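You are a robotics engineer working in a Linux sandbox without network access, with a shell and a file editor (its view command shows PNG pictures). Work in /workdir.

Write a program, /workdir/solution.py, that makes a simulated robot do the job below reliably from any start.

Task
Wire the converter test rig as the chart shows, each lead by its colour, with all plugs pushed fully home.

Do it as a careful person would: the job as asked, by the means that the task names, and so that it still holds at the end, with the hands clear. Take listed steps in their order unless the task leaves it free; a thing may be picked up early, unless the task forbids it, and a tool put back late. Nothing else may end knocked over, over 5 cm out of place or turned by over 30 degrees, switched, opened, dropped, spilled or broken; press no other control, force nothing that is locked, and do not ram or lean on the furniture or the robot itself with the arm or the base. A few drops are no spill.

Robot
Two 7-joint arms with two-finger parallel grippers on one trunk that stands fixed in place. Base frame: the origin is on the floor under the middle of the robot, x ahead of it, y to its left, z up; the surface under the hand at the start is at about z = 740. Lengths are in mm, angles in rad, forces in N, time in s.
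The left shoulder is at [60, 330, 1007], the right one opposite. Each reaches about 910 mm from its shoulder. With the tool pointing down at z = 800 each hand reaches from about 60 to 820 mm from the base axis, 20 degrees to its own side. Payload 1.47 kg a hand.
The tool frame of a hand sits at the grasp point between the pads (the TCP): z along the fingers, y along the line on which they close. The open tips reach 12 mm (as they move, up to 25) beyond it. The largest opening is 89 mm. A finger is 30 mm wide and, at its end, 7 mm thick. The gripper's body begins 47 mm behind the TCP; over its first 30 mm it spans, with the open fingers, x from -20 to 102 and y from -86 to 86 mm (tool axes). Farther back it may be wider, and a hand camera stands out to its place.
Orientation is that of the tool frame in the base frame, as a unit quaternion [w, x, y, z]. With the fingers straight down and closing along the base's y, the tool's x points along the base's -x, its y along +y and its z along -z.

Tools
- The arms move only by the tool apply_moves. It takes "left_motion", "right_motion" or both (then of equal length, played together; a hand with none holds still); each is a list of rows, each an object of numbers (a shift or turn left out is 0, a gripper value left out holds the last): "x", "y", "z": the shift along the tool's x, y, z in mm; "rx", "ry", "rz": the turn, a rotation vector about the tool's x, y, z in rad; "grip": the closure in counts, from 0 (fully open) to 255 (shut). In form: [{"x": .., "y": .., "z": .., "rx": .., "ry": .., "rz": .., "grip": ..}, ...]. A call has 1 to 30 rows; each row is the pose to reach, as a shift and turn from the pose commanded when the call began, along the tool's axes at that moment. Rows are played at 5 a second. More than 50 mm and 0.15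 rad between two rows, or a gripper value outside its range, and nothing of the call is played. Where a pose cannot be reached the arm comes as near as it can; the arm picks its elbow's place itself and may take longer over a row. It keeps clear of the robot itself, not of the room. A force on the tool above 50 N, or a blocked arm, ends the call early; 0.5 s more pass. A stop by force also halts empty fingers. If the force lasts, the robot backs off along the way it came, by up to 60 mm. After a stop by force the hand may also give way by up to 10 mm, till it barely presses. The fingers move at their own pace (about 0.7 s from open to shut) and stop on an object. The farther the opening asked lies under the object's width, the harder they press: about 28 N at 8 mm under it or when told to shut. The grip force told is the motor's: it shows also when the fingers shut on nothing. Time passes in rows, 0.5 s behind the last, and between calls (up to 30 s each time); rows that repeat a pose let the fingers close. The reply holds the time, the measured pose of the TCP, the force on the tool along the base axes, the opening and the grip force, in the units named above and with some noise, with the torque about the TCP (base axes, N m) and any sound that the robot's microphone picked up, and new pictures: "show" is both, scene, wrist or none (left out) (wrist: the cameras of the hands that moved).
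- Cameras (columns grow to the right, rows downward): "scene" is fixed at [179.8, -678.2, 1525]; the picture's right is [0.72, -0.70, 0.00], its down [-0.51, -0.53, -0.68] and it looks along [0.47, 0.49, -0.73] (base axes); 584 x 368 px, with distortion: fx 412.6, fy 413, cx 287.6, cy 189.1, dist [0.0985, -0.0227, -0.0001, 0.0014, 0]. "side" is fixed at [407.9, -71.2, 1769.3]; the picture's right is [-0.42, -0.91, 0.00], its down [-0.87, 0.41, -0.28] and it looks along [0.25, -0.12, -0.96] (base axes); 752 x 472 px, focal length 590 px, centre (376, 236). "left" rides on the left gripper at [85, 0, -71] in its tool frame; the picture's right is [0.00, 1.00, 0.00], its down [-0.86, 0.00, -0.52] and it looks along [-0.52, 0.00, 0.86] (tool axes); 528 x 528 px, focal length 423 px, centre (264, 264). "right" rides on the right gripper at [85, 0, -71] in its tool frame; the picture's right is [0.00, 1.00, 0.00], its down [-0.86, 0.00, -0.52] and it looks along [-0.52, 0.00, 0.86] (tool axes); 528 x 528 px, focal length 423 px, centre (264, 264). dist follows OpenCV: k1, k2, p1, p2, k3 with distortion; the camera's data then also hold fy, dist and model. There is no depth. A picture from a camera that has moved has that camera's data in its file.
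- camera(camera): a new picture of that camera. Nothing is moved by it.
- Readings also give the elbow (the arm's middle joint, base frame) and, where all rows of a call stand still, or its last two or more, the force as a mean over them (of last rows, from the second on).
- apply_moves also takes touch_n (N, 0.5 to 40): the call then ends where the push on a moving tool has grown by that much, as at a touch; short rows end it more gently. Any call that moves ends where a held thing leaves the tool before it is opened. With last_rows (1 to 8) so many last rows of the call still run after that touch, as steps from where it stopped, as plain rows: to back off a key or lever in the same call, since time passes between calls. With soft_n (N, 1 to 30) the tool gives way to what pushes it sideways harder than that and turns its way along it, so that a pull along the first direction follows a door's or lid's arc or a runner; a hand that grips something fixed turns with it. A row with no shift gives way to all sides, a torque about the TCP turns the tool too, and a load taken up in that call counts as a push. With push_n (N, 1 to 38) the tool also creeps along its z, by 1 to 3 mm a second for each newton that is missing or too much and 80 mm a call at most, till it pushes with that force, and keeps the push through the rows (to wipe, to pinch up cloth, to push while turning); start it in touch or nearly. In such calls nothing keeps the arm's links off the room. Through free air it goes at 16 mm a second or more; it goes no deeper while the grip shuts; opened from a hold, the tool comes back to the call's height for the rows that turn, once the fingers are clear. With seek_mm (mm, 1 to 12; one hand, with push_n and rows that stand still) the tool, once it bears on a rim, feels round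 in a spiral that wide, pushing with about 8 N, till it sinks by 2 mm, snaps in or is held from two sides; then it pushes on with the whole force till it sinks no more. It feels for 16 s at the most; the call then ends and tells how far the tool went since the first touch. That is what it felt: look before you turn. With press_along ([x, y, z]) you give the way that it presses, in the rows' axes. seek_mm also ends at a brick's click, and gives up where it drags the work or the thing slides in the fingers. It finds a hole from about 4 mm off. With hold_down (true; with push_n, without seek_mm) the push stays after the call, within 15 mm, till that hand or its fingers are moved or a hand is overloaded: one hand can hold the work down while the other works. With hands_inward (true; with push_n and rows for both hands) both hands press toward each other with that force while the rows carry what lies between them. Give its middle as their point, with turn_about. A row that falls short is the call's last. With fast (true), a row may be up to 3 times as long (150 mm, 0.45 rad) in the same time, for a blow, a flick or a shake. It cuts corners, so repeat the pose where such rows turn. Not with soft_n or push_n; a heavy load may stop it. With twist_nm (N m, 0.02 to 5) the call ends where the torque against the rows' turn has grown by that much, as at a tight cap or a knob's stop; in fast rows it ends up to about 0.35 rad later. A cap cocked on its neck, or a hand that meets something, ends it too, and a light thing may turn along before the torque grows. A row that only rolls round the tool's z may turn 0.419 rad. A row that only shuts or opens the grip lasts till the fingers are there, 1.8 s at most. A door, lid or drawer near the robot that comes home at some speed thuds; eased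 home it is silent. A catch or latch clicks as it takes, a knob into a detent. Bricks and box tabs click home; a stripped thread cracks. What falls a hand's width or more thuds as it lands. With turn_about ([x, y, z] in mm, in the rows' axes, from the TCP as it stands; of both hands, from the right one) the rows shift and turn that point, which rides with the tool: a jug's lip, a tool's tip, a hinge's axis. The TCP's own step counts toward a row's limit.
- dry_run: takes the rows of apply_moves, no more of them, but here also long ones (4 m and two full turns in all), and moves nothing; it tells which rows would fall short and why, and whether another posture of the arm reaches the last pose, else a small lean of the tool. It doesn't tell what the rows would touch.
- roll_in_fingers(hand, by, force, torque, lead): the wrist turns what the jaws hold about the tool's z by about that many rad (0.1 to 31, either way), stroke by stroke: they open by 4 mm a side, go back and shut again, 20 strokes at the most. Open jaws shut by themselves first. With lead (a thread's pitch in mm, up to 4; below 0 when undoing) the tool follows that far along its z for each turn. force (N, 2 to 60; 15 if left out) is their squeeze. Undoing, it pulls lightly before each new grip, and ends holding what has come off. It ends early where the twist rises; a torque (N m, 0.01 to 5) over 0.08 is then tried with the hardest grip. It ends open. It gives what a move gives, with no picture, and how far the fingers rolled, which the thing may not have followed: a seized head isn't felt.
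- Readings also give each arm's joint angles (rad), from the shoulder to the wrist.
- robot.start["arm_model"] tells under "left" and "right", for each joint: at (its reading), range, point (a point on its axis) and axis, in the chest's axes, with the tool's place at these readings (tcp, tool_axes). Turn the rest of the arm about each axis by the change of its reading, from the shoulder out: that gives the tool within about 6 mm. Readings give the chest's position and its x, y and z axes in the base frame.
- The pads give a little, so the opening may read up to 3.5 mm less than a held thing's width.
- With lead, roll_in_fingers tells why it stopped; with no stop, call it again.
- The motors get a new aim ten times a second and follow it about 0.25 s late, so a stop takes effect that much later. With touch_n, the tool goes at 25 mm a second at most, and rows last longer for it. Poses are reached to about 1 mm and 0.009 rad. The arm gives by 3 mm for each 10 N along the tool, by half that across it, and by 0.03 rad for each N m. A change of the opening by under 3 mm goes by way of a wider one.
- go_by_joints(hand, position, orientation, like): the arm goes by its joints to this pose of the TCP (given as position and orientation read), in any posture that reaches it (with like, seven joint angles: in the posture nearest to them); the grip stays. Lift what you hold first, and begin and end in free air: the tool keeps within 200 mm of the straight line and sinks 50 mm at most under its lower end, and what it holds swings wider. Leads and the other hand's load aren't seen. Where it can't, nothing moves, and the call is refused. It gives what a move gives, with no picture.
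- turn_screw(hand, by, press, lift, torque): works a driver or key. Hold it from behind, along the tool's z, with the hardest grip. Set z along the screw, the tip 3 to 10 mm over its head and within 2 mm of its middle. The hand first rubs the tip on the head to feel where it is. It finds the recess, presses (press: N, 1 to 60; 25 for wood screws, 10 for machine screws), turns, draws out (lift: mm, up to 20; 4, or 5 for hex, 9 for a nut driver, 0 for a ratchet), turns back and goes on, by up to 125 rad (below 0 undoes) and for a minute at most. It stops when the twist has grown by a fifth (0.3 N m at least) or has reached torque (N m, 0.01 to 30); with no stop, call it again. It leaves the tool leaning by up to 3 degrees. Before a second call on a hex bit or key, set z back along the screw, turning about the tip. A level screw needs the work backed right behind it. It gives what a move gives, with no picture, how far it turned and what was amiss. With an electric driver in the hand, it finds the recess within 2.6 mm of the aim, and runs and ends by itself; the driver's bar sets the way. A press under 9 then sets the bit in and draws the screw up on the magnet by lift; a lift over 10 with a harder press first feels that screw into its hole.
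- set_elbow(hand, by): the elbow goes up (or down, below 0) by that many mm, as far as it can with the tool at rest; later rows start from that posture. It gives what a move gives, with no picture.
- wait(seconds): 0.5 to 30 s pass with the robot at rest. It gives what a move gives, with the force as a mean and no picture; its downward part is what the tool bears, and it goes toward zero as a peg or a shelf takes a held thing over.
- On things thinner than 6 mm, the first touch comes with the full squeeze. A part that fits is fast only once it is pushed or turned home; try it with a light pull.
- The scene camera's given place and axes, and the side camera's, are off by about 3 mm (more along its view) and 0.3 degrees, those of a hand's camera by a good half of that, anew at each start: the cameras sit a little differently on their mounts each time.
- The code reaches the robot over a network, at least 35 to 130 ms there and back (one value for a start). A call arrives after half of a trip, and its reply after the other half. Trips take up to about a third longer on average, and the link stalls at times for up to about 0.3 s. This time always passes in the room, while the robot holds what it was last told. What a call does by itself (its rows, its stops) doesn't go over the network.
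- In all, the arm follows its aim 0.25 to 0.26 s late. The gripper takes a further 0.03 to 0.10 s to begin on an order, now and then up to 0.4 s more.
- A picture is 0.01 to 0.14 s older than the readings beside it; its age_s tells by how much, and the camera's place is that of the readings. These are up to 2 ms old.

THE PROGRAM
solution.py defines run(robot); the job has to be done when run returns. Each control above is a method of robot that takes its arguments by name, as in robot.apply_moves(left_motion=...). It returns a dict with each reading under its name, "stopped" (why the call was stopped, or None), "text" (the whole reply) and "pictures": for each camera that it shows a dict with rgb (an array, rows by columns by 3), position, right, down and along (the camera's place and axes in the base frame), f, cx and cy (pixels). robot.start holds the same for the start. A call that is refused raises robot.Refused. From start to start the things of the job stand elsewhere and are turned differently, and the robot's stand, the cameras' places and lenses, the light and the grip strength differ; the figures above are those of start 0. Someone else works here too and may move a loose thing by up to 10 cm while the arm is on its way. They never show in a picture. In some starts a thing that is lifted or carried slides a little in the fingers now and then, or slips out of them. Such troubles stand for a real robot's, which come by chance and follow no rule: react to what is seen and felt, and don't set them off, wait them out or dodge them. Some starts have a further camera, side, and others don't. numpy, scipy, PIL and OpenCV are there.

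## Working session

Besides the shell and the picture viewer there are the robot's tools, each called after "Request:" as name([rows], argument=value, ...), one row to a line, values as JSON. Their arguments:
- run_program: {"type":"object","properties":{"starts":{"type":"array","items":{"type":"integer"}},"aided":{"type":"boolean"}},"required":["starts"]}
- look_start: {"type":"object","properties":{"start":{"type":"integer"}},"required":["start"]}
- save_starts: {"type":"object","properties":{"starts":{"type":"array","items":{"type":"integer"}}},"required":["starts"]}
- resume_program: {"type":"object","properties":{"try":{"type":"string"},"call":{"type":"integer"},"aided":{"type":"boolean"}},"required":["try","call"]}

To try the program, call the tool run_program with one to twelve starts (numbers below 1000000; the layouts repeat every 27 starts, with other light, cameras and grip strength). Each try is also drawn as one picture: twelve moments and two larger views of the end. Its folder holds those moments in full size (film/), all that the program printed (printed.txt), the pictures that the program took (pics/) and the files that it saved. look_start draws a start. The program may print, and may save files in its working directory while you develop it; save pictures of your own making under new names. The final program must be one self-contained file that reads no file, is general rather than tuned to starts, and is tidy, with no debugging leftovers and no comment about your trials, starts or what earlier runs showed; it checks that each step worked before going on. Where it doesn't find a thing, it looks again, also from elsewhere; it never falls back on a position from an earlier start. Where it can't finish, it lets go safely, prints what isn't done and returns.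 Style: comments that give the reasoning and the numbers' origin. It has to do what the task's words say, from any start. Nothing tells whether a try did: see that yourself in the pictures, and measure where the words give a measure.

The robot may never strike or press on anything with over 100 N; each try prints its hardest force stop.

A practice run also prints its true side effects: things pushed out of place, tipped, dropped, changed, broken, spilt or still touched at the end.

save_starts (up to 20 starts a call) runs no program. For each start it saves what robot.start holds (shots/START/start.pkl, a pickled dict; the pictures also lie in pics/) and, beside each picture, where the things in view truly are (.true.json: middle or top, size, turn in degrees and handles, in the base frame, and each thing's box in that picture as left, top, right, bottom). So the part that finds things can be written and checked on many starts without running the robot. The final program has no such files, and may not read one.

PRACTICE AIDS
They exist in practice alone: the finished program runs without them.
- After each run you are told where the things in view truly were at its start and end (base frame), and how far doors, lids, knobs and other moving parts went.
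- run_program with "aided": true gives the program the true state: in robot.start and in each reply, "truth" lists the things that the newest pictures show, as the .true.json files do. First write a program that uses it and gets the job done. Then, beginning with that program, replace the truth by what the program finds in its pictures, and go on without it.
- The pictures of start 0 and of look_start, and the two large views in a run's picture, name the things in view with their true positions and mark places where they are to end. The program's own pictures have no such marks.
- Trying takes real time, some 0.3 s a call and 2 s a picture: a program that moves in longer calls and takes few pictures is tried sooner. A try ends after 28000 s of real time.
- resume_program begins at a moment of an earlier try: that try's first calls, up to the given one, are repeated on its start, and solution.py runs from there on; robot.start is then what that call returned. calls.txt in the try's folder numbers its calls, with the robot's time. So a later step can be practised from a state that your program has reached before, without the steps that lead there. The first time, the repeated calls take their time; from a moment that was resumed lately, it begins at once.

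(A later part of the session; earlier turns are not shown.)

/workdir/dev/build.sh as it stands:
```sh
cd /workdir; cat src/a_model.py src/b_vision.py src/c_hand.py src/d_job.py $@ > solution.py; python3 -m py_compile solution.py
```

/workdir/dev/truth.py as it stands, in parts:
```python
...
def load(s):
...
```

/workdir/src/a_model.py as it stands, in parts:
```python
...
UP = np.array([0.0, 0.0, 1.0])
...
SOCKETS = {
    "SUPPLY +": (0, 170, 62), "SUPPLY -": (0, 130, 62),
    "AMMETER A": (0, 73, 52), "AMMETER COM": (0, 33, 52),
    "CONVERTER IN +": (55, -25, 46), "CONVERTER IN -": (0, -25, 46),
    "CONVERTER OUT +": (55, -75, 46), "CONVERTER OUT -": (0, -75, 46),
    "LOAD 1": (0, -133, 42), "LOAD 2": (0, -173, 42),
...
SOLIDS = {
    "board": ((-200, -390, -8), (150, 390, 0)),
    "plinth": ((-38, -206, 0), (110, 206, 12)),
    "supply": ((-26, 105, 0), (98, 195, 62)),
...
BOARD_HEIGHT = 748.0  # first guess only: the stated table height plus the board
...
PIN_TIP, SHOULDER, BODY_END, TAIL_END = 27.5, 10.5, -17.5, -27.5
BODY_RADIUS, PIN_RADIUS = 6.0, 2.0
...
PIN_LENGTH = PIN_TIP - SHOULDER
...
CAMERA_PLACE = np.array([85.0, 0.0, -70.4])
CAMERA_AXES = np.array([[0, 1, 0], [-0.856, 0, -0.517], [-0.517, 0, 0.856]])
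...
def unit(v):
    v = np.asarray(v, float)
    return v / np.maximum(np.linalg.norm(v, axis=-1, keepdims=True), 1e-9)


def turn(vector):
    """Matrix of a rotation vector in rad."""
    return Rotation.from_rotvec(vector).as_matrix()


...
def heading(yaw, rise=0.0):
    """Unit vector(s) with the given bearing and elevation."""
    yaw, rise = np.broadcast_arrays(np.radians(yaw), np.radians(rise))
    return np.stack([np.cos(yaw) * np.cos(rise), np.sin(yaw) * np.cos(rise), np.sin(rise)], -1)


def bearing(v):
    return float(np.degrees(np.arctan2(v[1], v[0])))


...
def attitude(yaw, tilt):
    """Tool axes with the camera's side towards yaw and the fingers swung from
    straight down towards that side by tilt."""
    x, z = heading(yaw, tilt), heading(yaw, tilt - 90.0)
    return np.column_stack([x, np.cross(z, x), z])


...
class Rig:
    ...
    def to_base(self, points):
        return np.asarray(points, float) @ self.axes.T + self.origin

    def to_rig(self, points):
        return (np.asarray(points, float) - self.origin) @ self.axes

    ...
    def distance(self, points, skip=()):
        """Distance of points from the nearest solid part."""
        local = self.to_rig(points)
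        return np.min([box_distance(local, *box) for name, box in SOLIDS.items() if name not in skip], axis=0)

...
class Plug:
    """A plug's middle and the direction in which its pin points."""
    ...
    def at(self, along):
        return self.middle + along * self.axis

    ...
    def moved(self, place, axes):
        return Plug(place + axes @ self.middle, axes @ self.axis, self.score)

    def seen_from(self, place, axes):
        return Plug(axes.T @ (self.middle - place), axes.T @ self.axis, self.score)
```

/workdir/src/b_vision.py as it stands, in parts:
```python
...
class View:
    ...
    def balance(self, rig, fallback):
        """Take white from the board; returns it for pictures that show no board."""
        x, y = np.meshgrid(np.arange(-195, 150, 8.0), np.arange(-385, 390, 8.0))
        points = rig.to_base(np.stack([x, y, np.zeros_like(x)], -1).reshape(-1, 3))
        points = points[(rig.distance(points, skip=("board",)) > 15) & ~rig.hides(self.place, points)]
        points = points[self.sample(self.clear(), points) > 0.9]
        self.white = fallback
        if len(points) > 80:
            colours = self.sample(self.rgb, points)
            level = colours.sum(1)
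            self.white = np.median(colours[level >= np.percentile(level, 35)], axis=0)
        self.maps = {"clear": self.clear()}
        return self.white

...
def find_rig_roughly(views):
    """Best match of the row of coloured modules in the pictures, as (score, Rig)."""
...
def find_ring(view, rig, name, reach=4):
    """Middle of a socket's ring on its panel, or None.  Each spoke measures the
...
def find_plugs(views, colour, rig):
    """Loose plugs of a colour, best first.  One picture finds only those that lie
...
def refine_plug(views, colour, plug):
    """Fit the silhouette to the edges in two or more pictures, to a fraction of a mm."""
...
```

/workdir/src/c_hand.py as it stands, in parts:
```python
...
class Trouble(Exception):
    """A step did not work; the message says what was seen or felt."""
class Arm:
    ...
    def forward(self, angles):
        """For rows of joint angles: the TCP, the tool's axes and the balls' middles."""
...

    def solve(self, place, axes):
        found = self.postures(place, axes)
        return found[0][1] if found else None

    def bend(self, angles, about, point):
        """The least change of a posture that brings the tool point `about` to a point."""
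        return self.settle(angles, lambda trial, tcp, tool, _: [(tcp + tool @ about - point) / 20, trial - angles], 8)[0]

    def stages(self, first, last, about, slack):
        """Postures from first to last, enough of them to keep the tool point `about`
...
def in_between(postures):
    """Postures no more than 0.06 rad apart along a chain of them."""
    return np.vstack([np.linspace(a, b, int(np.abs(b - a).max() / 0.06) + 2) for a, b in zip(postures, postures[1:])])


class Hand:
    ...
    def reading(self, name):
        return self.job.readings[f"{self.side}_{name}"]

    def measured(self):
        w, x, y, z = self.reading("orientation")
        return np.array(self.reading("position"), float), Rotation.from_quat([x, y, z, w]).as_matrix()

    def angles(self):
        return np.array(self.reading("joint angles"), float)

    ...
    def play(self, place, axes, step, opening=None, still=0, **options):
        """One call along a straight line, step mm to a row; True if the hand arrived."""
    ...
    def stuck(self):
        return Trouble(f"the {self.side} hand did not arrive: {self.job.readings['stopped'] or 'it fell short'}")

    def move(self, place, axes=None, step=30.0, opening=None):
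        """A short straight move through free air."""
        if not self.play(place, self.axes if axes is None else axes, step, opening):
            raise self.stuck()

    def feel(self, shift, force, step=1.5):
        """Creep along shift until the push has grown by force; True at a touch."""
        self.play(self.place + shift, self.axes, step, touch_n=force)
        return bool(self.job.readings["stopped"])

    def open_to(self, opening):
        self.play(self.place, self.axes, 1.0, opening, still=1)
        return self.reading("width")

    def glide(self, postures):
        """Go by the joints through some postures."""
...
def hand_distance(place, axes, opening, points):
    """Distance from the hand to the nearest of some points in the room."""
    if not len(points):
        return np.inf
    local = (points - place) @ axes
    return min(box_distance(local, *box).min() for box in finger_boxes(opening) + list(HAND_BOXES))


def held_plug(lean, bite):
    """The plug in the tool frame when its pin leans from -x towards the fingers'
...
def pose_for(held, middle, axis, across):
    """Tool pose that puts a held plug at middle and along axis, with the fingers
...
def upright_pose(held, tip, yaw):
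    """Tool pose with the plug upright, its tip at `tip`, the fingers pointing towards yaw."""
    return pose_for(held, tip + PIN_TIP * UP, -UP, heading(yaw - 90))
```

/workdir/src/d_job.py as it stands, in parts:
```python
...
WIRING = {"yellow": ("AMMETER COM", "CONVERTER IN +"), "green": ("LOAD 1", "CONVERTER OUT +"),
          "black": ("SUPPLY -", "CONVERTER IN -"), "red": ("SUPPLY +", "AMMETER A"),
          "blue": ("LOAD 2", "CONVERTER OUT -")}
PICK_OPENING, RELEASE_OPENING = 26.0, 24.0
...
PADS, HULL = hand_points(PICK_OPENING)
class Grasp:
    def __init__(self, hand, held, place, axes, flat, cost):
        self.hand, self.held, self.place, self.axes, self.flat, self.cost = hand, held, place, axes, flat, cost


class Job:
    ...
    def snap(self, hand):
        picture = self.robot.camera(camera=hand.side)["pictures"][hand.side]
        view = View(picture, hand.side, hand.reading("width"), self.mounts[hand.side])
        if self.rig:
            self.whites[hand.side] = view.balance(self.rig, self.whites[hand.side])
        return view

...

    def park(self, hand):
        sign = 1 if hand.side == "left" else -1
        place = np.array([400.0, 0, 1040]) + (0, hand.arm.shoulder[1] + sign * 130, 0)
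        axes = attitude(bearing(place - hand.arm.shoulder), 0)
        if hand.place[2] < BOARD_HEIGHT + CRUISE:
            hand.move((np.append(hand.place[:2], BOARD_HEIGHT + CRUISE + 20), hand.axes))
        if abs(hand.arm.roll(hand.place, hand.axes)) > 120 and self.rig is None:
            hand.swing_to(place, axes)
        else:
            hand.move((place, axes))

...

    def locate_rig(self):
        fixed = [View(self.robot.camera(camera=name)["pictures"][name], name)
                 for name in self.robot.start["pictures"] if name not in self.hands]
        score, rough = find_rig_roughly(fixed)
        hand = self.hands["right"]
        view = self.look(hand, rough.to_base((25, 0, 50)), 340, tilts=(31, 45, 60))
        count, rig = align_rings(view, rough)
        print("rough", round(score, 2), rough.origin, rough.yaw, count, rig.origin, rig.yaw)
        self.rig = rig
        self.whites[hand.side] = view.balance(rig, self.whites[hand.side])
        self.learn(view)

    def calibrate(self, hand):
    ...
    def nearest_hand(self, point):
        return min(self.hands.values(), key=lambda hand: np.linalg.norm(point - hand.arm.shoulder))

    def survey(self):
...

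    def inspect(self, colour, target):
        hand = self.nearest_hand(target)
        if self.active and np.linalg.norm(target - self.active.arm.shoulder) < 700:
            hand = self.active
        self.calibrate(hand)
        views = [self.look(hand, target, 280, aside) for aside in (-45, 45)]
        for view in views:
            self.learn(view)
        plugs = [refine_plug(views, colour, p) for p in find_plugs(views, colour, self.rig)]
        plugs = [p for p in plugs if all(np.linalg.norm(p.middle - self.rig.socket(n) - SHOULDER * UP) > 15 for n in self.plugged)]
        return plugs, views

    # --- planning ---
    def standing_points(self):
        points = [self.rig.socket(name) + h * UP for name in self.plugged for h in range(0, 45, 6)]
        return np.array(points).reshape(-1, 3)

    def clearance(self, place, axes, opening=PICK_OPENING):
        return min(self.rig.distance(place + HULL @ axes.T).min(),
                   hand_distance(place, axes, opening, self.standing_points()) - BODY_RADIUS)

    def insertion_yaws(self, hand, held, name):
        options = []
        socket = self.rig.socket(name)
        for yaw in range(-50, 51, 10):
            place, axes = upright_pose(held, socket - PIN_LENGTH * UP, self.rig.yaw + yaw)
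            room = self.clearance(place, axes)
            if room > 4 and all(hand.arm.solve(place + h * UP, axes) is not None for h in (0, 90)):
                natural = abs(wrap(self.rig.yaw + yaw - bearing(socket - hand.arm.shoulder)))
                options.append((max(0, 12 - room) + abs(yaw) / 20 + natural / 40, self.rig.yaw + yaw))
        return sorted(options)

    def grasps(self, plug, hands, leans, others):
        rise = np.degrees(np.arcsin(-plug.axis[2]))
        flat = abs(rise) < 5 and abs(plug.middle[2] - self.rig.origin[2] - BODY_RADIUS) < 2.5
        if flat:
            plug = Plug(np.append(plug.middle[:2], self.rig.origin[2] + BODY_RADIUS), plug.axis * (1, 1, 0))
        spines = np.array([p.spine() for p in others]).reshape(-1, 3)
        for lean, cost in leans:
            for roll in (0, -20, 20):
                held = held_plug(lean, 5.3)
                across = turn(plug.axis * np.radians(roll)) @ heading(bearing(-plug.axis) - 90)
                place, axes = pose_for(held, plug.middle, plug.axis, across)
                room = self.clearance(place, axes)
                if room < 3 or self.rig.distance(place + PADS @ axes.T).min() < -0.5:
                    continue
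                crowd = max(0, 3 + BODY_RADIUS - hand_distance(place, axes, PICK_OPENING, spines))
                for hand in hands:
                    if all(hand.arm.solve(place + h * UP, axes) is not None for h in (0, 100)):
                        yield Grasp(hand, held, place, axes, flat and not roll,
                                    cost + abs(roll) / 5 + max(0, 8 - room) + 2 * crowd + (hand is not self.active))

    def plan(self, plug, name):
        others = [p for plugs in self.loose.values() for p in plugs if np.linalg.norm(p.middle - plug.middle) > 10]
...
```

View /workdir/dev/m1.png

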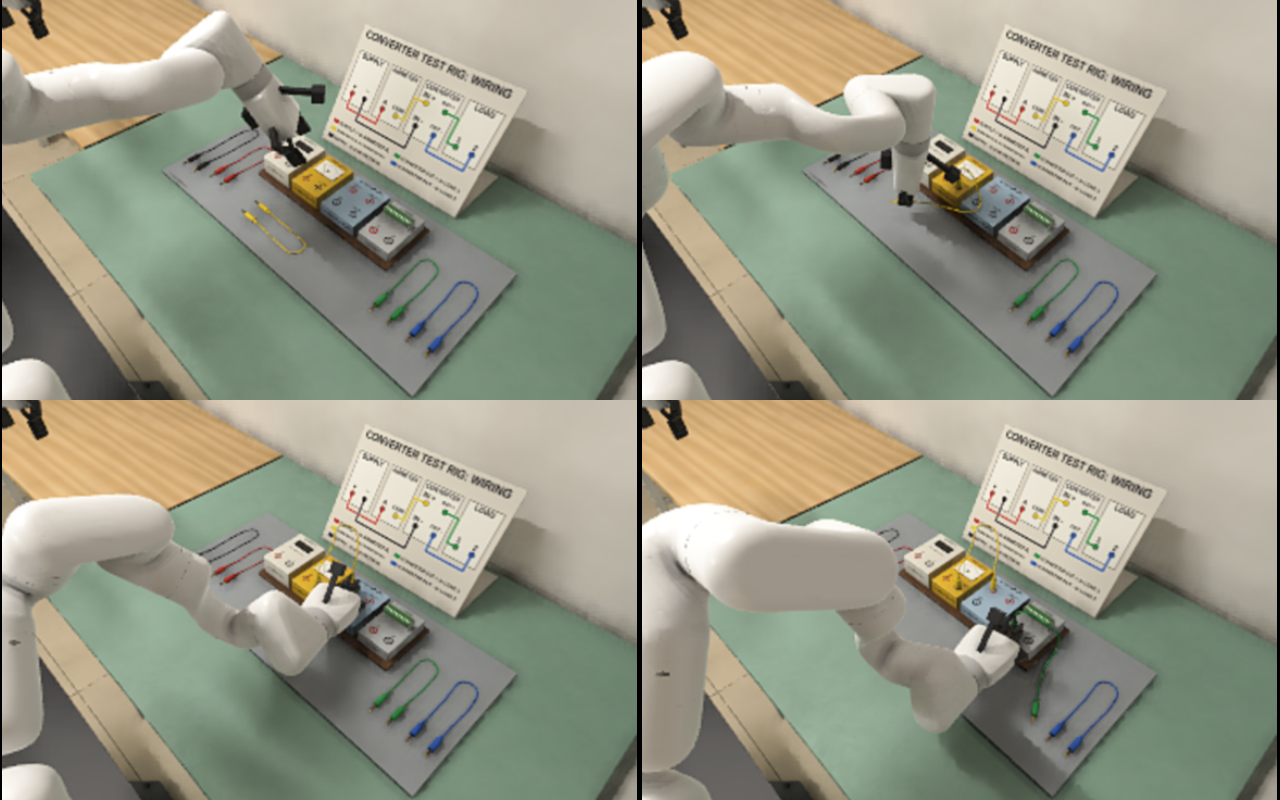

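```bash
cd /workdir && python3 - <<'E'
s=open('src/c_hand.py').read()
s=s.replace('''    def solve(self, place, axes):
        found = self.postures(place, axes)
        return found[0][1] if found else None
''','''    def solve(self, place, axes, like=None):
        """The easiest posture for a pose, or the one nearest to `like`; None if out of reach."""
        found = self.postures(place, axes)
        if like is not None:
            found.sort(key=lambda f: f[0] + np.linalg.norm(f[1] - like))
        return found[0][1] if found else None
''')
open('src/c_hand.py','w').write(s)
s=open('src/d_job.py').read()
a=s.index('    def park(self'); b=s.index('    def locate_rig(')
s=s[:a]+'''    def standing_points(self):
        points = [self.rig.socket(name) + h * UP for name in self.plugged for h in range(0, 45, 6)]
        return np.array(points).reshape(-1, 3)

    def clearance(self, place, axes, opening=PICK_OPENING):
        return min(self.rig.distance(place + HULL @ axes.T).min(),
                   hand_distance(place, axes, opening, self.standing_points()) - BODY_RADIUS)

    def arm_clearance(self, arm, postures):
        return (self.rig.distance(arm.forward(postures)[2]) - arm.BALLS[:, 2]).min()

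    def room_along(self, hand, postures, held=None):
        postures = in_between([hand.angles()] + postures)
        room = [self.arm_clearance(hand.arm, postures) + 5]
        for place, axes in zip(*hand.arm.forward(postures)[:2]):
            room += [self.clearance(place, axes), self.rig.distance(place + PADS @ axes.T).min()]
            if held:
                spine = held.moved(place, axes).spine()
                room.append(self.rig.distance(spine).min() - BODY_RADIUS)
                room.append(np.linalg.norm(spine[:, None] - self.standing_points(), axis=2).min(initial=99) - 2 * BODY_RADIUS)
        return min(room)

    def route(self, hand, last, held=None, then=()):
        """Postures up to `last` and on through `then`: straight if that is free, else over an arch."""
        arm, first = hand.arm, hand.angles()
        about = held.middle if held else np.zeros(3)
        tcp, tool, _ = arm.forward([first, last])
        ends = tcp + tool @ about
        wanted = min(15.0, self.room_along(hand, [first], held) - 2)
        best = (-np.inf, None)
        for level in ends[:, 2].min() + np.array([0, 40, 80, 130, 190]):
            corners = [first] + [arm.bend(q, about, np.append(p[:2], level))
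                                 for q, p in zip((first, last), ends) if p[2] < level - 5] + [last]
            postures = [q for a, b in zip(corners, corners[1:]) for q in arm.stages(a, b, about, 15 if held else 40)]
            postures += list(then)
            best = max(best, (self.room_along(hand, postures, held), postures), key=lambda r: r[0])
            if best[0] >= wanted:
                break
        return best

    def park(self, hand):
        place = hand.arm.shoulder + (340, np.sign(hand.arm.shoulder[1]) * 130, 30)
        posture = hand.arm.solve(place, attitude(bearing(place - hand.arm.shoulder), 0))
        hand.glide(self.route(hand, posture)[1] if self.rig else [posture])

    def travel(self, hand, place, axes, opening):
        if self.active not in (None, hand):
            self.park(self.active)
        self.active = hand
        posture = hand.arm.solve(place, axes)
        if posture is None:
            raise Trouble(f"the {hand.side} hand does not reach {np.round(place)}")
        room, postures = self.route(hand, posture)
        if room < 3:
            raise Trouble(f"the {hand.side} hand has no free way to {np.round(place)}")
        hand.glide(postures)
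        if abs(hand.reading("width") - opening) > 3:
            hand.open_to(opening)

    def look(self, hand, target, distance=300.0, aside=0.0, tilts=(20, 31, 45, 60), swing=0.0):
        yaw = bearing(target - hand.arm.shoulder) + swing
        for tilt in tilts:
            axes = attitude(yaw, tilt)
            sight = unit(axes @ (CAMERA_AXES[2] - 0.1 * CAMERA_AXES[1]))
            place = target - distance * sight - axes @ CAMERA_PLACE + aside * axes[:, 1]
            place[2] = max(place[2], BOARD_HEIGHT + 170)
            if hand.arm.solve(place, axes) is not None:
                self.travel(hand, place, axes, 89.0)
                return self.snap(hand)
        raise Trouble(f"the {hand.side} hand cannot look at {np.round(target)}")

'''+s[b:]
s=s.replace('''        score, rough = find_rig_roughly(fixed)
''','''        score, rough = find_rig_roughly(fixed)
        self.rig = rough
''')
a=s.index('    def inspect(self')
s=s[:a]+'''    def loose_among(self, plugs):
        return [p for p in plugs if all(np.linalg.norm(p.middle - self.rig.socket(n) - SHOULDER * UP) > 15 for n in self.plugged)]

    def inspect(self, colour, target):
        hand = self.nearest_hand(target)
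        if self.active and np.linalg.norm(target - self.active.arm.shoulder) < 700:
            hand = self.active
        self.calibrate(hand)
        views = [self.look(hand, target, 300, aside) for aside in (-45, 45)]
        return [refine_plug(views, colour, p) for p in self.loose_among(find_plugs(views, colour, self.rig)) if p.score > 0.8]

    # --- planning ---
    def insertions(self, hand, held, name):
        options = []
        socket = self.rig.socket(name)
        for yaw in range(-50, 51, 10):
            place, axes = upright_pose(held, socket - PIN_LENGTH * UP, self.rig.yaw + yaw)
            room = self.clearance(place, axes)
            if room > 4 and hand.arm.solve(place + 90 * UP, axes) is not None:
                for strain, posture in hand.arm.postures(place, axes):
                    under = self.arm_clearance(hand.arm, posture)
                    if under > 10:
                        options.append((max(0, 12 - room) + max(0, 20 - under) / 4 + abs(yaw) / 20 + 4 * strain,
                                        self.rig.yaw + yaw, posture))
        return sorted(options, key=lambda o: o[0])

    def grasps(self, plug, hands, leans, others):
        spines = np.array([p.spine() for p in others]).reshape(-1, 3)
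        for lean, cost in leans:
            for roll in (0, -20, 20):
                held = held_plug(lean, 5.3)
                across = turn(plug.axis * np.radians(roll)) @ heading(bearing(-plug.axis) - 90)
                place, axes = pose_for(held, plug.middle, plug.axis, across)
                room = self.clearance(place, axes)
                if room < 3 or self.rig.distance(place + PADS @ axes.T).min() < -1.5:
                    continue
                crowd = max(0, 3 + BODY_RADIUS - hand_distance(place, axes, PICK_OPENING, spines))
                for hand in hands:
                    if all(hand.arm.solve(place + h * UP, axes) is not None for h in (0, 80)):
                        yield Grasp(hand, held, place, axes, lean,
                                    cost + abs(roll) / 5 + max(0, 8 - room) + 2 * crowd + (hand is not self.active))

    def plan(self, plug, name, hands):
        others = [p for plugs in self.loose.values() for p in plugs if np.linalg.norm(p.middle - plug.middle) > 10]
        plans, known = [], {}
        for grasp in self.grasps(plug, hands, ((15, 0), (20, 2), (10, 1)), others):
            key = grasp.hand, grasp.lean
            if key not in known:
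                known[key] = self.insertions(grasp.hand, grasp.held, name)
            if known[key]:
                plans.append((grasp.cost + known[key][0][0], grasp))
        if not plans:
            raise Trouble("no plan")
        return min(plans, key=lambda p: p[0])[1]

    # --- doing ---
    def study(self, grasp, colour, plug):
        hand, views = grasp.hand, []
        self.calibrate(hand)
        aside = 38 * heading(bearing(grasp.axes[:, 1]))
        self.travel(hand, grasp.place + 70 * UP + aside, grasp.axes, PICK_OPENING)
        views.append(self.snap(hand))
        hand.move(grasp.place + 70 * UP - aside, step=40)
        views.append(self.snap(hand))
        plugs = self.loose_among(find_plugs(views, colour, self.rig))
        plug = min(plugs, key=lambda p: np.linalg.norm(p.middle - plug.middle))
        plug = refine_plug(views, colour, plug)
        print("   study", np.round(self.rig.to_rig(plug.middle), 2), round(bearing(plug.axis) - self.rig.yaw, 1), round(np.degrees(np.arcsin(plug.axis[2])), 1), round(plug.score, 2))
        return plug

    def pick(self, grasp, colour, plug):
        hand = grasp.hand
        hand.move(grasp.place + 22 * UP, grasp.axes)
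        hand.feel(-17 * UP, 3, step=5)
        gap = self.rig.distance(grasp.place + PADS @ grasp.axes.T).min()
        if gap < 2:
            touched = hand.feel(-9 * UP, 3)
            print("   touch", touched, hand.measured()[0] - grasp.place, round(gap, 1))
            hand.move(np.append(grasp.place[:2], hand.place[2] + 0.7), grasp.axes)
        else:
            hand.feel(-5 * UP, 3)
        width = hand.open_to(0)
        held = plug.seen_from(*hand.measured())
        print("   width", width, "held", held.middle, round(np.degrees(np.arcsin(held.axis[2])), 1), "planned", grasp.held.middle)
        held = Plug(held.middle * (1, 0, 1), held.axis * (1, 0, 1))
        self.snap(hand)
        hand.move(hand.place + 40 * UP, step=15)
        self.snap(hand)
        return held

    def carry(self, hand, held, name):
        socket, plans = self.rig.socket(name), []
        for cost, yaw, posture in self.insertions(hand, held, name)[:6]:
            for height, back in ((35, 60 + SOCKETS[name][0]), (35, 35 + SOCKETS[name][0]), (80, 20)):
                way = [hand.arm.solve(*upright_pose(held, socket + h * UP - b * heading(yaw), yaw), like=posture)
                       for h, b in ((height, back), (35, 0))]
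                if all(q is not None and np.abs(q - posture).max() < 1 for q in way):
                    room, postures = self.route(hand, way[0], held, way[1:])
                    if room > 5:
                        plans.append((cost + max(0, 12 - room) + np.abs(posture - hand.angles()).max(), yaw, postures, room))
                        break
        cost, yaw, postures, room = min(plans, key=lambda p: p[0])
        print("   carry", hand.side, round(cost, 1), "yaw", round(yaw - self.rig.yaw), len(postures), "room", round(room), postures[-1])
        hand.glide(postures)
        return yaw

    def insert(self, hand, held, name, yaw):
        view = self.snap(hand)
        ring = find_ring(view, self.rig, name)
        socket = self.rig.socket(name)
        print("   ring", None if ring is None else ring - socket, "width", hand.reading("width"))
        tip = held.at(PIN_TIP)

        def where():
            place, axes = hand.measured()
            return place + axes @ tip - socket
        hand.move(*upright_pose(held, socket + 4 * UP, yaw), step=15)
        self.snap(hand)
        touched = hand.feel(-8 * UP, 3)
        print("   touch", touched, where())
        self.snap(hand)
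        if where()[2] < -2:
            out = []
            for _ in range(12):
                hand.play(hand.place - 2 * UP, hand.axes, 2.0, still=2)
                force = hand.reading("mean force")
                out.append((round(where()[2], 1), round(force[2]), self.readings.get("heard") or ""))
                if force[2] > 20:
                    break
            print("   push", " ".join(f"{a}:{b}{c}" for a, b, c in out), where(), force)
        self.snap(hand)
        hand.open_to(RELEASE_OPENING)
        back = hand.place - 45 * hand.axes[:, 2]
        hand.move(back, step=15)
        self.snap(hand)
        hand.move(back - (30 + SOCKETS[name][0]) * heading(yaw) + 30 * UP, step=20)

    def wire(self, colour, name):
        socket = self.rig.socket(name)
        if colour in self.plugged.values():
            self.loose[colour] = self.inspect(colour, self.loose[colour][0].middle)[:1]
        plugs = self.loose[colour]
        print(colour, name, [(self.rig.to_rig(p.middle), round(bearing(p.axis) - self.rig.yaw), round(p.axis[2], 2), round(p.score, 2)) for p in plugs])
        plug = min(plugs, key=lambda p: np.linalg.norm(p.middle - socket))
        self.loose[colour].remove(plug)
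        grasp = self.plan(plug, name, self.hands.values())
        plug = self.study(grasp, colour, plug)
        grasp = self.plan(plug, name, [grasp.hand])
        held = self.pick(grasp, colour, plug)
        yaw = self.carry(grasp.hand, held, name)
        self.insert(grasp.hand, held, name, yaw)
        self.plugged[name] = colour

    def do(self):
        for hand in self.hands.values():
            self.park(hand)
        self.locate_rig()
        self.calibrate(self.hands["right"])
        self.survey()
        for colour, names in WIRING.items():
            for name in names:
                self.wire(colour, name)
        self.look(self.hands["right"], self.rig.to_base((0, 0, 50)), 380, tilts=(60,))
        self.park(self.active)


def run(robot):
    Job(robot).do()
'''
s=s.replace("axes, flat, cost):\n        self.hand, self.held, self.place, self.axes, self.flat, self.cost = hand, held, place, axes, flat, cost","axes, lean, cost):\n        self.hand, self.held, self.place, self.axes, self.lean, self.cost = hand, held, place, axes, lean, cost")
open('src/d_job.py','w').write(s)
s=open('src/a_model.py').read()
s=s.replace('''    "board": ((-200, -390, -8), (150, 390, 0)),
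''','''    "table": ((-600, -900, -60), (400, 900, -8)),
    "board": ((-200, -390, -8), (150, 390, 0)),
''')
open('src/a_model.py','w').write(s)
s=open('src/b_vision.py').read()
s=s.replace('skip=("board",)','skip=("table", "board")')
open('src/b_vision.py','w').write(s)
E
sh dev/build.sh dev/trace.py
```

```text
(no output)
```

Request:
run_program(starts=[0])

```text
start 0: the program ran to its end; ended at 83 s after 62 calls; force stops 0; side effects: none; picture: runs/009_start0/film.png
truly, at the start (base frame, mm): red patch lead middle [672.0, 57.0, 751.0]; red banana plug middle [579.0, 36.0, 754.0], turned -93.0 degrees; red banana plug middle [578.0, 76.0, 754.0], turned 91.0 degrees; yellow patch lead middle [560.0, -188.0, 751.0]; yellow banana plug middle [539.0, -95.0, 754.0], turned 177.0 degrees; yellow banana plug middle [579.0, -95.0, 754.0], turned 4.0 degrees; black patch lead middle [671.0, 142.0, 750.0]; black banana plug middle [558.0, 121.0, 754.0], turned -90.0 degrees; black banana plug middle [558.0, 161.0, 754.0], turned 91.0 degrees; green patch lead middle [677.0, -463.0, 751.0]; green banana plug middle [583.0, -484.0, 754.0], turned -96.0 degrees; green banana plug middle [583.0, -444.0, 754.0], turned 96.0 degrees; blue patch lead middle [683.0, -548.0, 751.0]; blue banana plug middle [584.0, -569.0, 754.0], turned -91.0 degrees; blue banana plug middle [584.0, -529.0, 754.0], turned -90.0 degrees; test rig kit board middle [660.0, -203.0, 744.0], turned -89.0 degrees
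truly, at the end (base frame, mm): red patch lead middle [672.0, 57.0, 751.0]; red banana plug middle [579.0, 36.0, 754.0], turned 92.0 degrees; red banana plug middle [578.0, 76.0, 754.0], turned 91.0 degrees; yellow patch lead middle [651.0, -202.0, 799.0]; yellow banana plug middle [567.0, -119.0, 754.0], turned 41.0 degrees; yellow banana plug middle [685.0, -170.0, 810.0], turned 5.0 degrees; black patch lead middle [671.0, 142.0, 750.0]; black banana plug middle [558.0, 121.0, 754.0], turned -90.0 degrees; black banana plug middle [558.0, 161.0, 754.0], turned 91.0 degrees; green patch lead middle [677.0, -463.0, 751.0]; green banana plug middle [583.0, -484.0, 754.0], turned 92.0 degrees; green banana plug middle [583.0, -444.0, 754.0], turned 91.0 degrees; blue patch lead middle [683.0, -548.0, 751.0]; blue banana plug middle [584.0, -569.0, 754.0], turned -95.0 degrees; blue banana plug middle [584.0, -529.0, 754.0], turned -91.0 degrees; test rig kit board middle [660.0, -203.0, 744.0], turned -89.0 degrees
rough 0.77 [ 680. -200.  748.] 0.0 10 [ 684.5 -205.5  748. ] 0.5
calib 8 [ 686.7 -204.2  749.2] 0.66 [-0.4 -1.6 -0.5 -1.5 -1.  -1.1] 0.1
calib 8 [ 685.3 -202.6  748.4] 0.51 [-2.5 -0.6  0.1 -1.6 -1.6 -3.4] 0.13
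calib 7 [ 685.3 -202.5  748.4] 0.45 [-2.4 -0.3  0.2 -2.  -1.  -4.6] 0.13
survey {'yellow': 2, 'green': 2, 'black': 2, 'red': 2, 'blue': 2}
yellow AMMETER COM [(array([-104.3,  108.7,    6. ]), 90, 0.0, 1.0), (array([-144.2,  108.7,    6. ]), 90, 0.0, 0.99)]
   study [-104.8  109.1    6. ] 90.3 -1.1 1.0
   touch True [-1.   0.2 -1.8] 1.5
   width 12.6 held [-7.9  0.3 25.4] 14.7 planned [-7.6  0.  25.9]
   carry right 2.3 yaw 0 4 room 28 [ 0.4  0.7  0.   2.2  0.5 -1.1 -0.1]
   ring [ 0.2 -0.1  0. ] width 12.6
   touch False [ 1.  -0.3 -2.8]
   push -5.1:2 -6.1:3 -9.0:2 -10.4:2 -11.6:5 -12.3:6 -12.8:8 -13.5:10 -17.1:8snap -17.5:10 -17.6:13 -17.6:15 [  0.9  -0.2 -17.6] [-3.79, -0.67, 15.22]
Traceback (most recent call last):
  File "solution.py", line 1180, in run
    try: _run(t)
         ~~~~^^^
  File "solution.py", line 1141, in run
    Job(robot).do()
    ~~~~~~~~~~~~~^^
  File "solution.py", line 1135, in do
    self.wire(colour, name)
    ~~~~~~~~~^^^^^^^^^^^^^^
  File "solution.py", line 1124, in wire
    self.insert(grasp.hand, held, name, yaw)
    ~~~~~~~~~~~^^^^^^^^^^^^^^^^^^^^^^^^^^^^^
  File "solution.py", line 1107, in insert
    hand.move(back, step=15)
    ~~~~~~~~~^^^^^^^^^^^^^^^
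  File "solution.py", line 729, in move
    raise self.stuck()
<run_path>.Trouble: the right hand did not arrive: it fell short
```

```bash
cd /workdir && cat > dev/tr.sh <<'E'
#!/bin/sh
# tr.sh RUN FROM TO [width]
f=$(ls -d /workdir/runs/$1*|head -1)/trace.txt
awk -v a=$2 -v b=$3 '$1+0>0{n=$1} n>=a&&n<=b' $f | sed "s/apply_moves/rows/; s/go_by_joints/joints/; s/, /,/g; s/; the commanded pose is now the measured one//; s/the force on the tool changed by as much as was asked/TOUCH/" | cut -c1-${4:-200}
E
chmod +x dev/tr.sh; dev/tr.sh 009 1 70 | grep -v -e camera -e '#'; python3 - <<'E'
import pickle
s,L=pickle.load(open('/workdir/runs/009_start0/trace.pkl','rb'))
print(L[-1][2]); print(L[-1][3]['text'][-700:])
E
```

```text
1 joints L n=0 t=3.6 p=[399,460,1037] q=[-0.34,-0.39,-0.02,2.23,-0.01,1.31,0.01] e=1299 w=88.6 F=[-0.6,0.3,-0.6]
2 joints R n=0 t=7.0 p=[400,-460,1037] q=[-0.35,-0.39,-0.01,2.23,-0.0,1.31,0.0] e=1296 w=88.7 F=[0.6,0.0,0.1]
5 joints R n=0 t=10.4 p=[637,-215,1033] q=[0.11,0.02,0.09,2.04,-0.0,0.54,-0.0] e=1301 w=88.7 F=[-0.4,0.3,-0.7]
7 joints R n=0 t=13.1 p=[615,-258,974] q=[0.02,0.01,0.01,2.48,-0.43,-0.26,0.06] e=1297 w=88.7 F=[0.0,-1.0,-0.2]
8 joints R n=0 t=14.7 p=[594,-301,918] q=[-0.32,0.44,0.02,2.48,-0.85,-1.06,0.17] e=1247 w=88.7 F=[0.0,-0.4,-0.1]
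10 joints R n=0 t=16.8 p=[621,-229,931] q=[0.09,0.11,0.0,2.33,-0.76,0.01,0.89] e=1293 w=88.7 F=[0.2,-0.1,-0.5]
11 joints R n=0 t=18.8 p=[647,-158,944] q=[0.44,0.39,0.0,1.69,-0.63,1.0,1.63] e=1254 w=88.7 F=[-0.4,-0.2,-0.4]
13 joints R n=0 t=23.1 p=[673,-282,952] q=[-0.06,0.41,0.05,1.6,0.35,1.03,-1.36] e=1252 w=88.7 F=[0.8,0.9,-0.5]
15 joints R n=0 t=25.5 p=[547,-481,1022] q=[-0.29,-0.23,-0.01,2.34,-0.0,0.49,0.0] e=1303 w=88.7 F=[0.2,-0.5,-0.3]
17 joints R n=0 t=28.0 p=[544,-220,1022] q=[0.21,-0.28,0.02,2.39,0.0,0.5,0.0] e=1303 w=88.7 F=[-0.9,0.3,-0.2]
19 joints R n=0 t=30.9 p=[400,-459,1037] q=[-0.35,-0.39,-0.01,2.22,-0.0,1.31,0.01] e=1296 w=88.7 F=[-0.2,0.9,-0.5]
20 joints L n=0 t=32.9 p=[472,294,1030] q=[0.06,-0.39,0.03,2.31,0.01,1.0,-0.0] e=1298 w=88.6 F=[0.1,0.8,0.1]
21 joints L n=0 t=34.2 p=[544,126,1021] q=[0.39,-0.18,0.01,2.29,-0.0,0.49,0.01] e=1305 w=88.6 F=[-0.3,-0.1,-1.0]
23 joints L n=0 t=37.1 p=[473,293,1030] q=[0.05,-0.39,0.04,2.3,0.01,1.0,0.0] e=1299 w=88.6 F=[-0.1,-0.3,-0.2]
24 joints L n=0 t=39.1 p=[401,459,1037] q=[-0.35,-0.39,-0.01,2.22,-0.0,1.31,0.0] e=1299 w=88.6 F=[0.9,-0.1,0.2]
25 joints R n=0 t=41.5 p=[471,-284,943] q=[0.0,-0.1,0.03,2.21,0.18,1.12,0.83] e=1303 w=88.7 F=[-0.4,-0.6,0.6]
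26 joints R n=0 t=43.2 p=[542,-108,848] q=[0.34,0.3,0.02,2.05,0.36,0.73,1.66] e=1272 w=88.7 F=[-0.3,0.4,0.2]
27 rows R n=2 t=45.5 p=[542,-109,848] q=[0.34,0.3,0.02,2.06,0.37,0.72,1.66] e=1270 w=25.6 F=[0.1,0.3,-0.2]
29 rows R n=2 t=46.6 p=[618,-109,847] q=[0.3,0.51,-0.0,1.73,0.34,0.85,1.65] e=1238 w=25.6 F=[-0.1,-0.2,-0.1]
31 rows R n=3 t=48.4 p=[581,-107,801] q=[0.33,0.49,0.01,1.92,0.36,0.68,1.63] e=1241 w=25.6 F=[-0.1,0.6,-0.3]
32 rows R n=4 t=49.8 p=[580,-108,783] q=[0.33,0.52,0.02,1.92,0.37,0.65,1.61] e=1236 w=25.6 F=[1.1,0.6,-0.6]
33 rows R n=6 t=51.6 p=[579,-108,776] q=[0.33,0.54,0.02,1.92,0.38,0.63,1.61] e=1233 w=25.6 F=[-0.6,0.5,0.5] {'stopped': "stopped in row 6 (right hand): TOUCH; the commanded pose now lies on the row's 
34 rows R n=1 t=52.3 p=[580,-108,777] q=[0.33,0.54,0.01,1.91,0.37,0.65,1.61] e=1229 w=25.6 F=[0.1,-0.3,0.3]
35 rows R n=2 t=53.5 p=[580,-108,777] q=[0.33,0.54,0.02,1.91,0.37,0.65,1.61] e=1229 w=12.6 F=[0.3,0.4,-0.6]
37 rows R n=3 t=54.7 p=[580,-109,818] q=[0.33,0.46,0.0,1.9,0.35,0.74,1.64] e=1247 w=12.6 F=[1.0,-0.2,-0.4]
39 joints R n=0 t=56.7 p=[589,-132,840] q=[0.38,0.3,-0.0,2.24,0.4,0.17,1.08] e=1271 w=12.6 F=[-0.8,0.6,0.0]
40 joints R n=0 t=58.5 p=[595,-152,860] q=[0.49,0.4,0.01,2.45,0.5,-0.64,0.52] e=1256 w=12.6 F=[0.4,0.5,-0.1]
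41 joints R n=0 t=60.0 p=[602,-170,876] q=[0.52,0.68,0.0,2.39,0.52,-1.25,-0.04] e=1200 w=12.6 F=[-0.4,0.6,-0.5]
42 joints R n=0 t=60.9 p=[663,-169,876] q=[0.45,0.75,-0.0,2.19,0.48,-1.13,-0.09] e=1186 w=12.6 F=[0.4,0.2,0.2]
44 rows R n=3 t=62.1 p=[662,-170,846] q=[0.45,0.84,-0.01,2.15,0.46,-1.18,-0.06] e=1161 w=12.6 F=[-0.6,0.5,0.3]
46 rows R n=6 t=63.9 p=[663,-170,839] q=[0.45,0.87,-0.01,2.13,0.46,-1.19,-0.06] e=1155 w=12.6 F=[0.6,-0.9,1.2]
48 rows R n=3 t=65.4 p=[663,-170,837] q=[0.45,0.88,-0.01,2.13,0.46,-1.19,-0.06] e=1152 w=12.6 F=[1.9,-2.1,1.3]
49 rows R n=3 t=66.5 p=[663,-170,836] q=[0.45,0.88,-0.01,2.13,0.46,-1.2,-0.06] e=1152 w=12.6 F=[1.6,-2.5,2.8]
50 rows R n=4 t=67.8 p=[663,-170,833] q=[0.45,0.89,-0.01,2.12,0.46,-1.2,-0.05] e=1151 w=12.6 F=[0.7,-0.7,3.1]
51 rows R n=4 t=69.2 p=[663,-170,831] q=[0.45,0.89,-0.01,2.12,0.46,-1.2,-0.05] e=1149 w=12.6 F=[-0.5,-0.4,2.1]
52 rows R n=4 t=70.5 p=[663,-170,830] q=[0.45,0.9,-0.01,2.12,0.45,-1.2,-0.05] e=1148 w=12.6 F=[-0.3,-1.3,4.9]
53 rows R n=4 t=71.9 p=[663,-170,829] q=[0.45,0.9,-0.01,2.12,0.46,-1.21,-0.05] e=1147 w=12.6 F=[-0.2,-1.3,6.5]
54 rows R n=4 t=73.2 p=[663,-170,829] q=[0.45,0.91,-0.01,2.12,0.45,-1.21,-0.05] e=1146 w=12.6 F=[-1.9,-1.4,9.2]
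55 rows R n=4 t=74.6 p=[663,-170,828] q=[0.45,0.91,-0.01,2.11,0.45,-1.21,-0.05] e=1145 w=12.6 F=[-3.2,-1.0,10.7]
56 rows R n=4 t=75.9 p=[663,-170,825] q=[0.45,0.92,-0.01,2.1,0.46,-1.22,-0.05] e=1143 w=12.6 F=[-1.5,-1.4,7.8] {'heard': 'snap'}
57 rows R n=4 t=77.2 p=[663,-170,824] q=[0.45,0.92,-0.01,2.1,0.46,-1.22,-0.04] e=1142 w=12.6 F=[-2.2,-1.7,9.5]
58 rows R n=4 t=78.6 p=[662,-170,824] q=[0.45,0.93,-0.01,2.1,0.45,-1.23,-0.04] e=1141 w=12.6 F=[-4.0,-2.1,12.4]
59 rows R n=4 t=80.0 p=[662,-170,824] q=[0.45,0.93,-0.01,2.1,0.45,-1.23,-0.04] e=1140 w=12.6 F=[-4.0,-1.4,15.1]
61 rows R n=2 t=82.0 p=[662,-170,824] q=[0.45,0.93,-0.01,2.1,0.45,-1.24,-0.04] e=1140 w=24.0 F=[-0.1,0.3,-0.4]
62 rows R n=4 t=83.4 p=[618,-169,826] q=[0.47,0.87,0.02,2.26,0.48,-1.31,-0.02] e=1154 w=24.0 F=[0.0,0.9,-0.1]
{'right_motion': [{'x': -6.616779357706359e-15, 'y': -2.483914538412693e-15, 'z': -11.250000000000007, 'rx': 0.0, 'ry': 0.0, 'rz': 0.0}, {'x': -1.3233558715412718e-14, 'y': -4.967829076825386e-15, 'z': -22.500000000000014, 'rx': 0.0, 'ry': 0.0, 'rz': 0.0}, {'x': -1.9850338073119077e-14, 'y': -7.451743615238078e-15, 'z': -33.75000000000002, 'rx': 0.0, 'ry': 0.0, 'rz': 0.0}, {'x': -2.6467117430825435e-14, 'y': -9.935658153650772e-15, 'z': -45.00000000000003, 'rx': 0.0, 'ry': 0.0, 'rz': 0.0}]}
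84, 0.181, 0.002]
left_ft_force: [0.4, 0.5, 0.7]
left_ft_torque: [0.04, 0.02, 0.02]
left_width: 88.6
left_grip_force: 0.1
left_joint angles: [-0.351, -0.391, -0.012, 2.225, -0.003, 1.306, 0.003]
left_elbow: [-2.6, 309.0, 1299.8]
right_position: [618.3, -169.2, 825.7]
right_orientation: [-0.003, 0.792, 0.001, 0.611]
right_ft_force: [0.0, 0.9, -0.1]
right_ft_torque: [-0.06, 0.01, 0.06]
right_width: 24.0
right_grip_force: 0.0
right_joint angles: [0.471, 0.869, 0.019, 2.257, 0.482, -1.307, -0.017]
right_elbow: [286.1, -211.2, 1154.2]
right joints allow a turn about the tool's z of: [4.712, -5.236]
chest position: [-0.2, 0.1, 1007.0]
chest axes: [[1.0, 0.0, 0.0], [0.0, 1.0, 0.0], [0.0, 0.0, 1.0]]
```

```bash
cd /workdir && python3 - <<'E'
s=open('src/d_job.py').read()
a=s.index("            out = []\n"); b=s.index("        self.snap(hand)\n        hand.open_to(RELEASE")
s=s[:a]+'''            touched = hand.feel(-34 * UP, 18, step=2)
            print("   push", touched, where(), self.readings.get("heard"), hand.reading("ft_force"))
'''+s[b:]
open('src/d_job.py','w').write(s)
s=open('src/c_hand.py').read()
s=s.replace('''        if not self.play(place, self.axes if axes is None else axes, step, opening):
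            raise self.stuck()
''','''        axes = self.axes if axes is None else axes
        for _ in range(2):  # after a push the commanded pose can lie some mm from where it was thought to
            if self.play(place, axes, step, opening):
                return
            if self.job.readings["stopped"]:
                break
        raise self.stuck()
''')
open('src/c_hand.py','w').write(s)
E
sh dev/build.sh dev/trace.py
```

```text
(no output)
```

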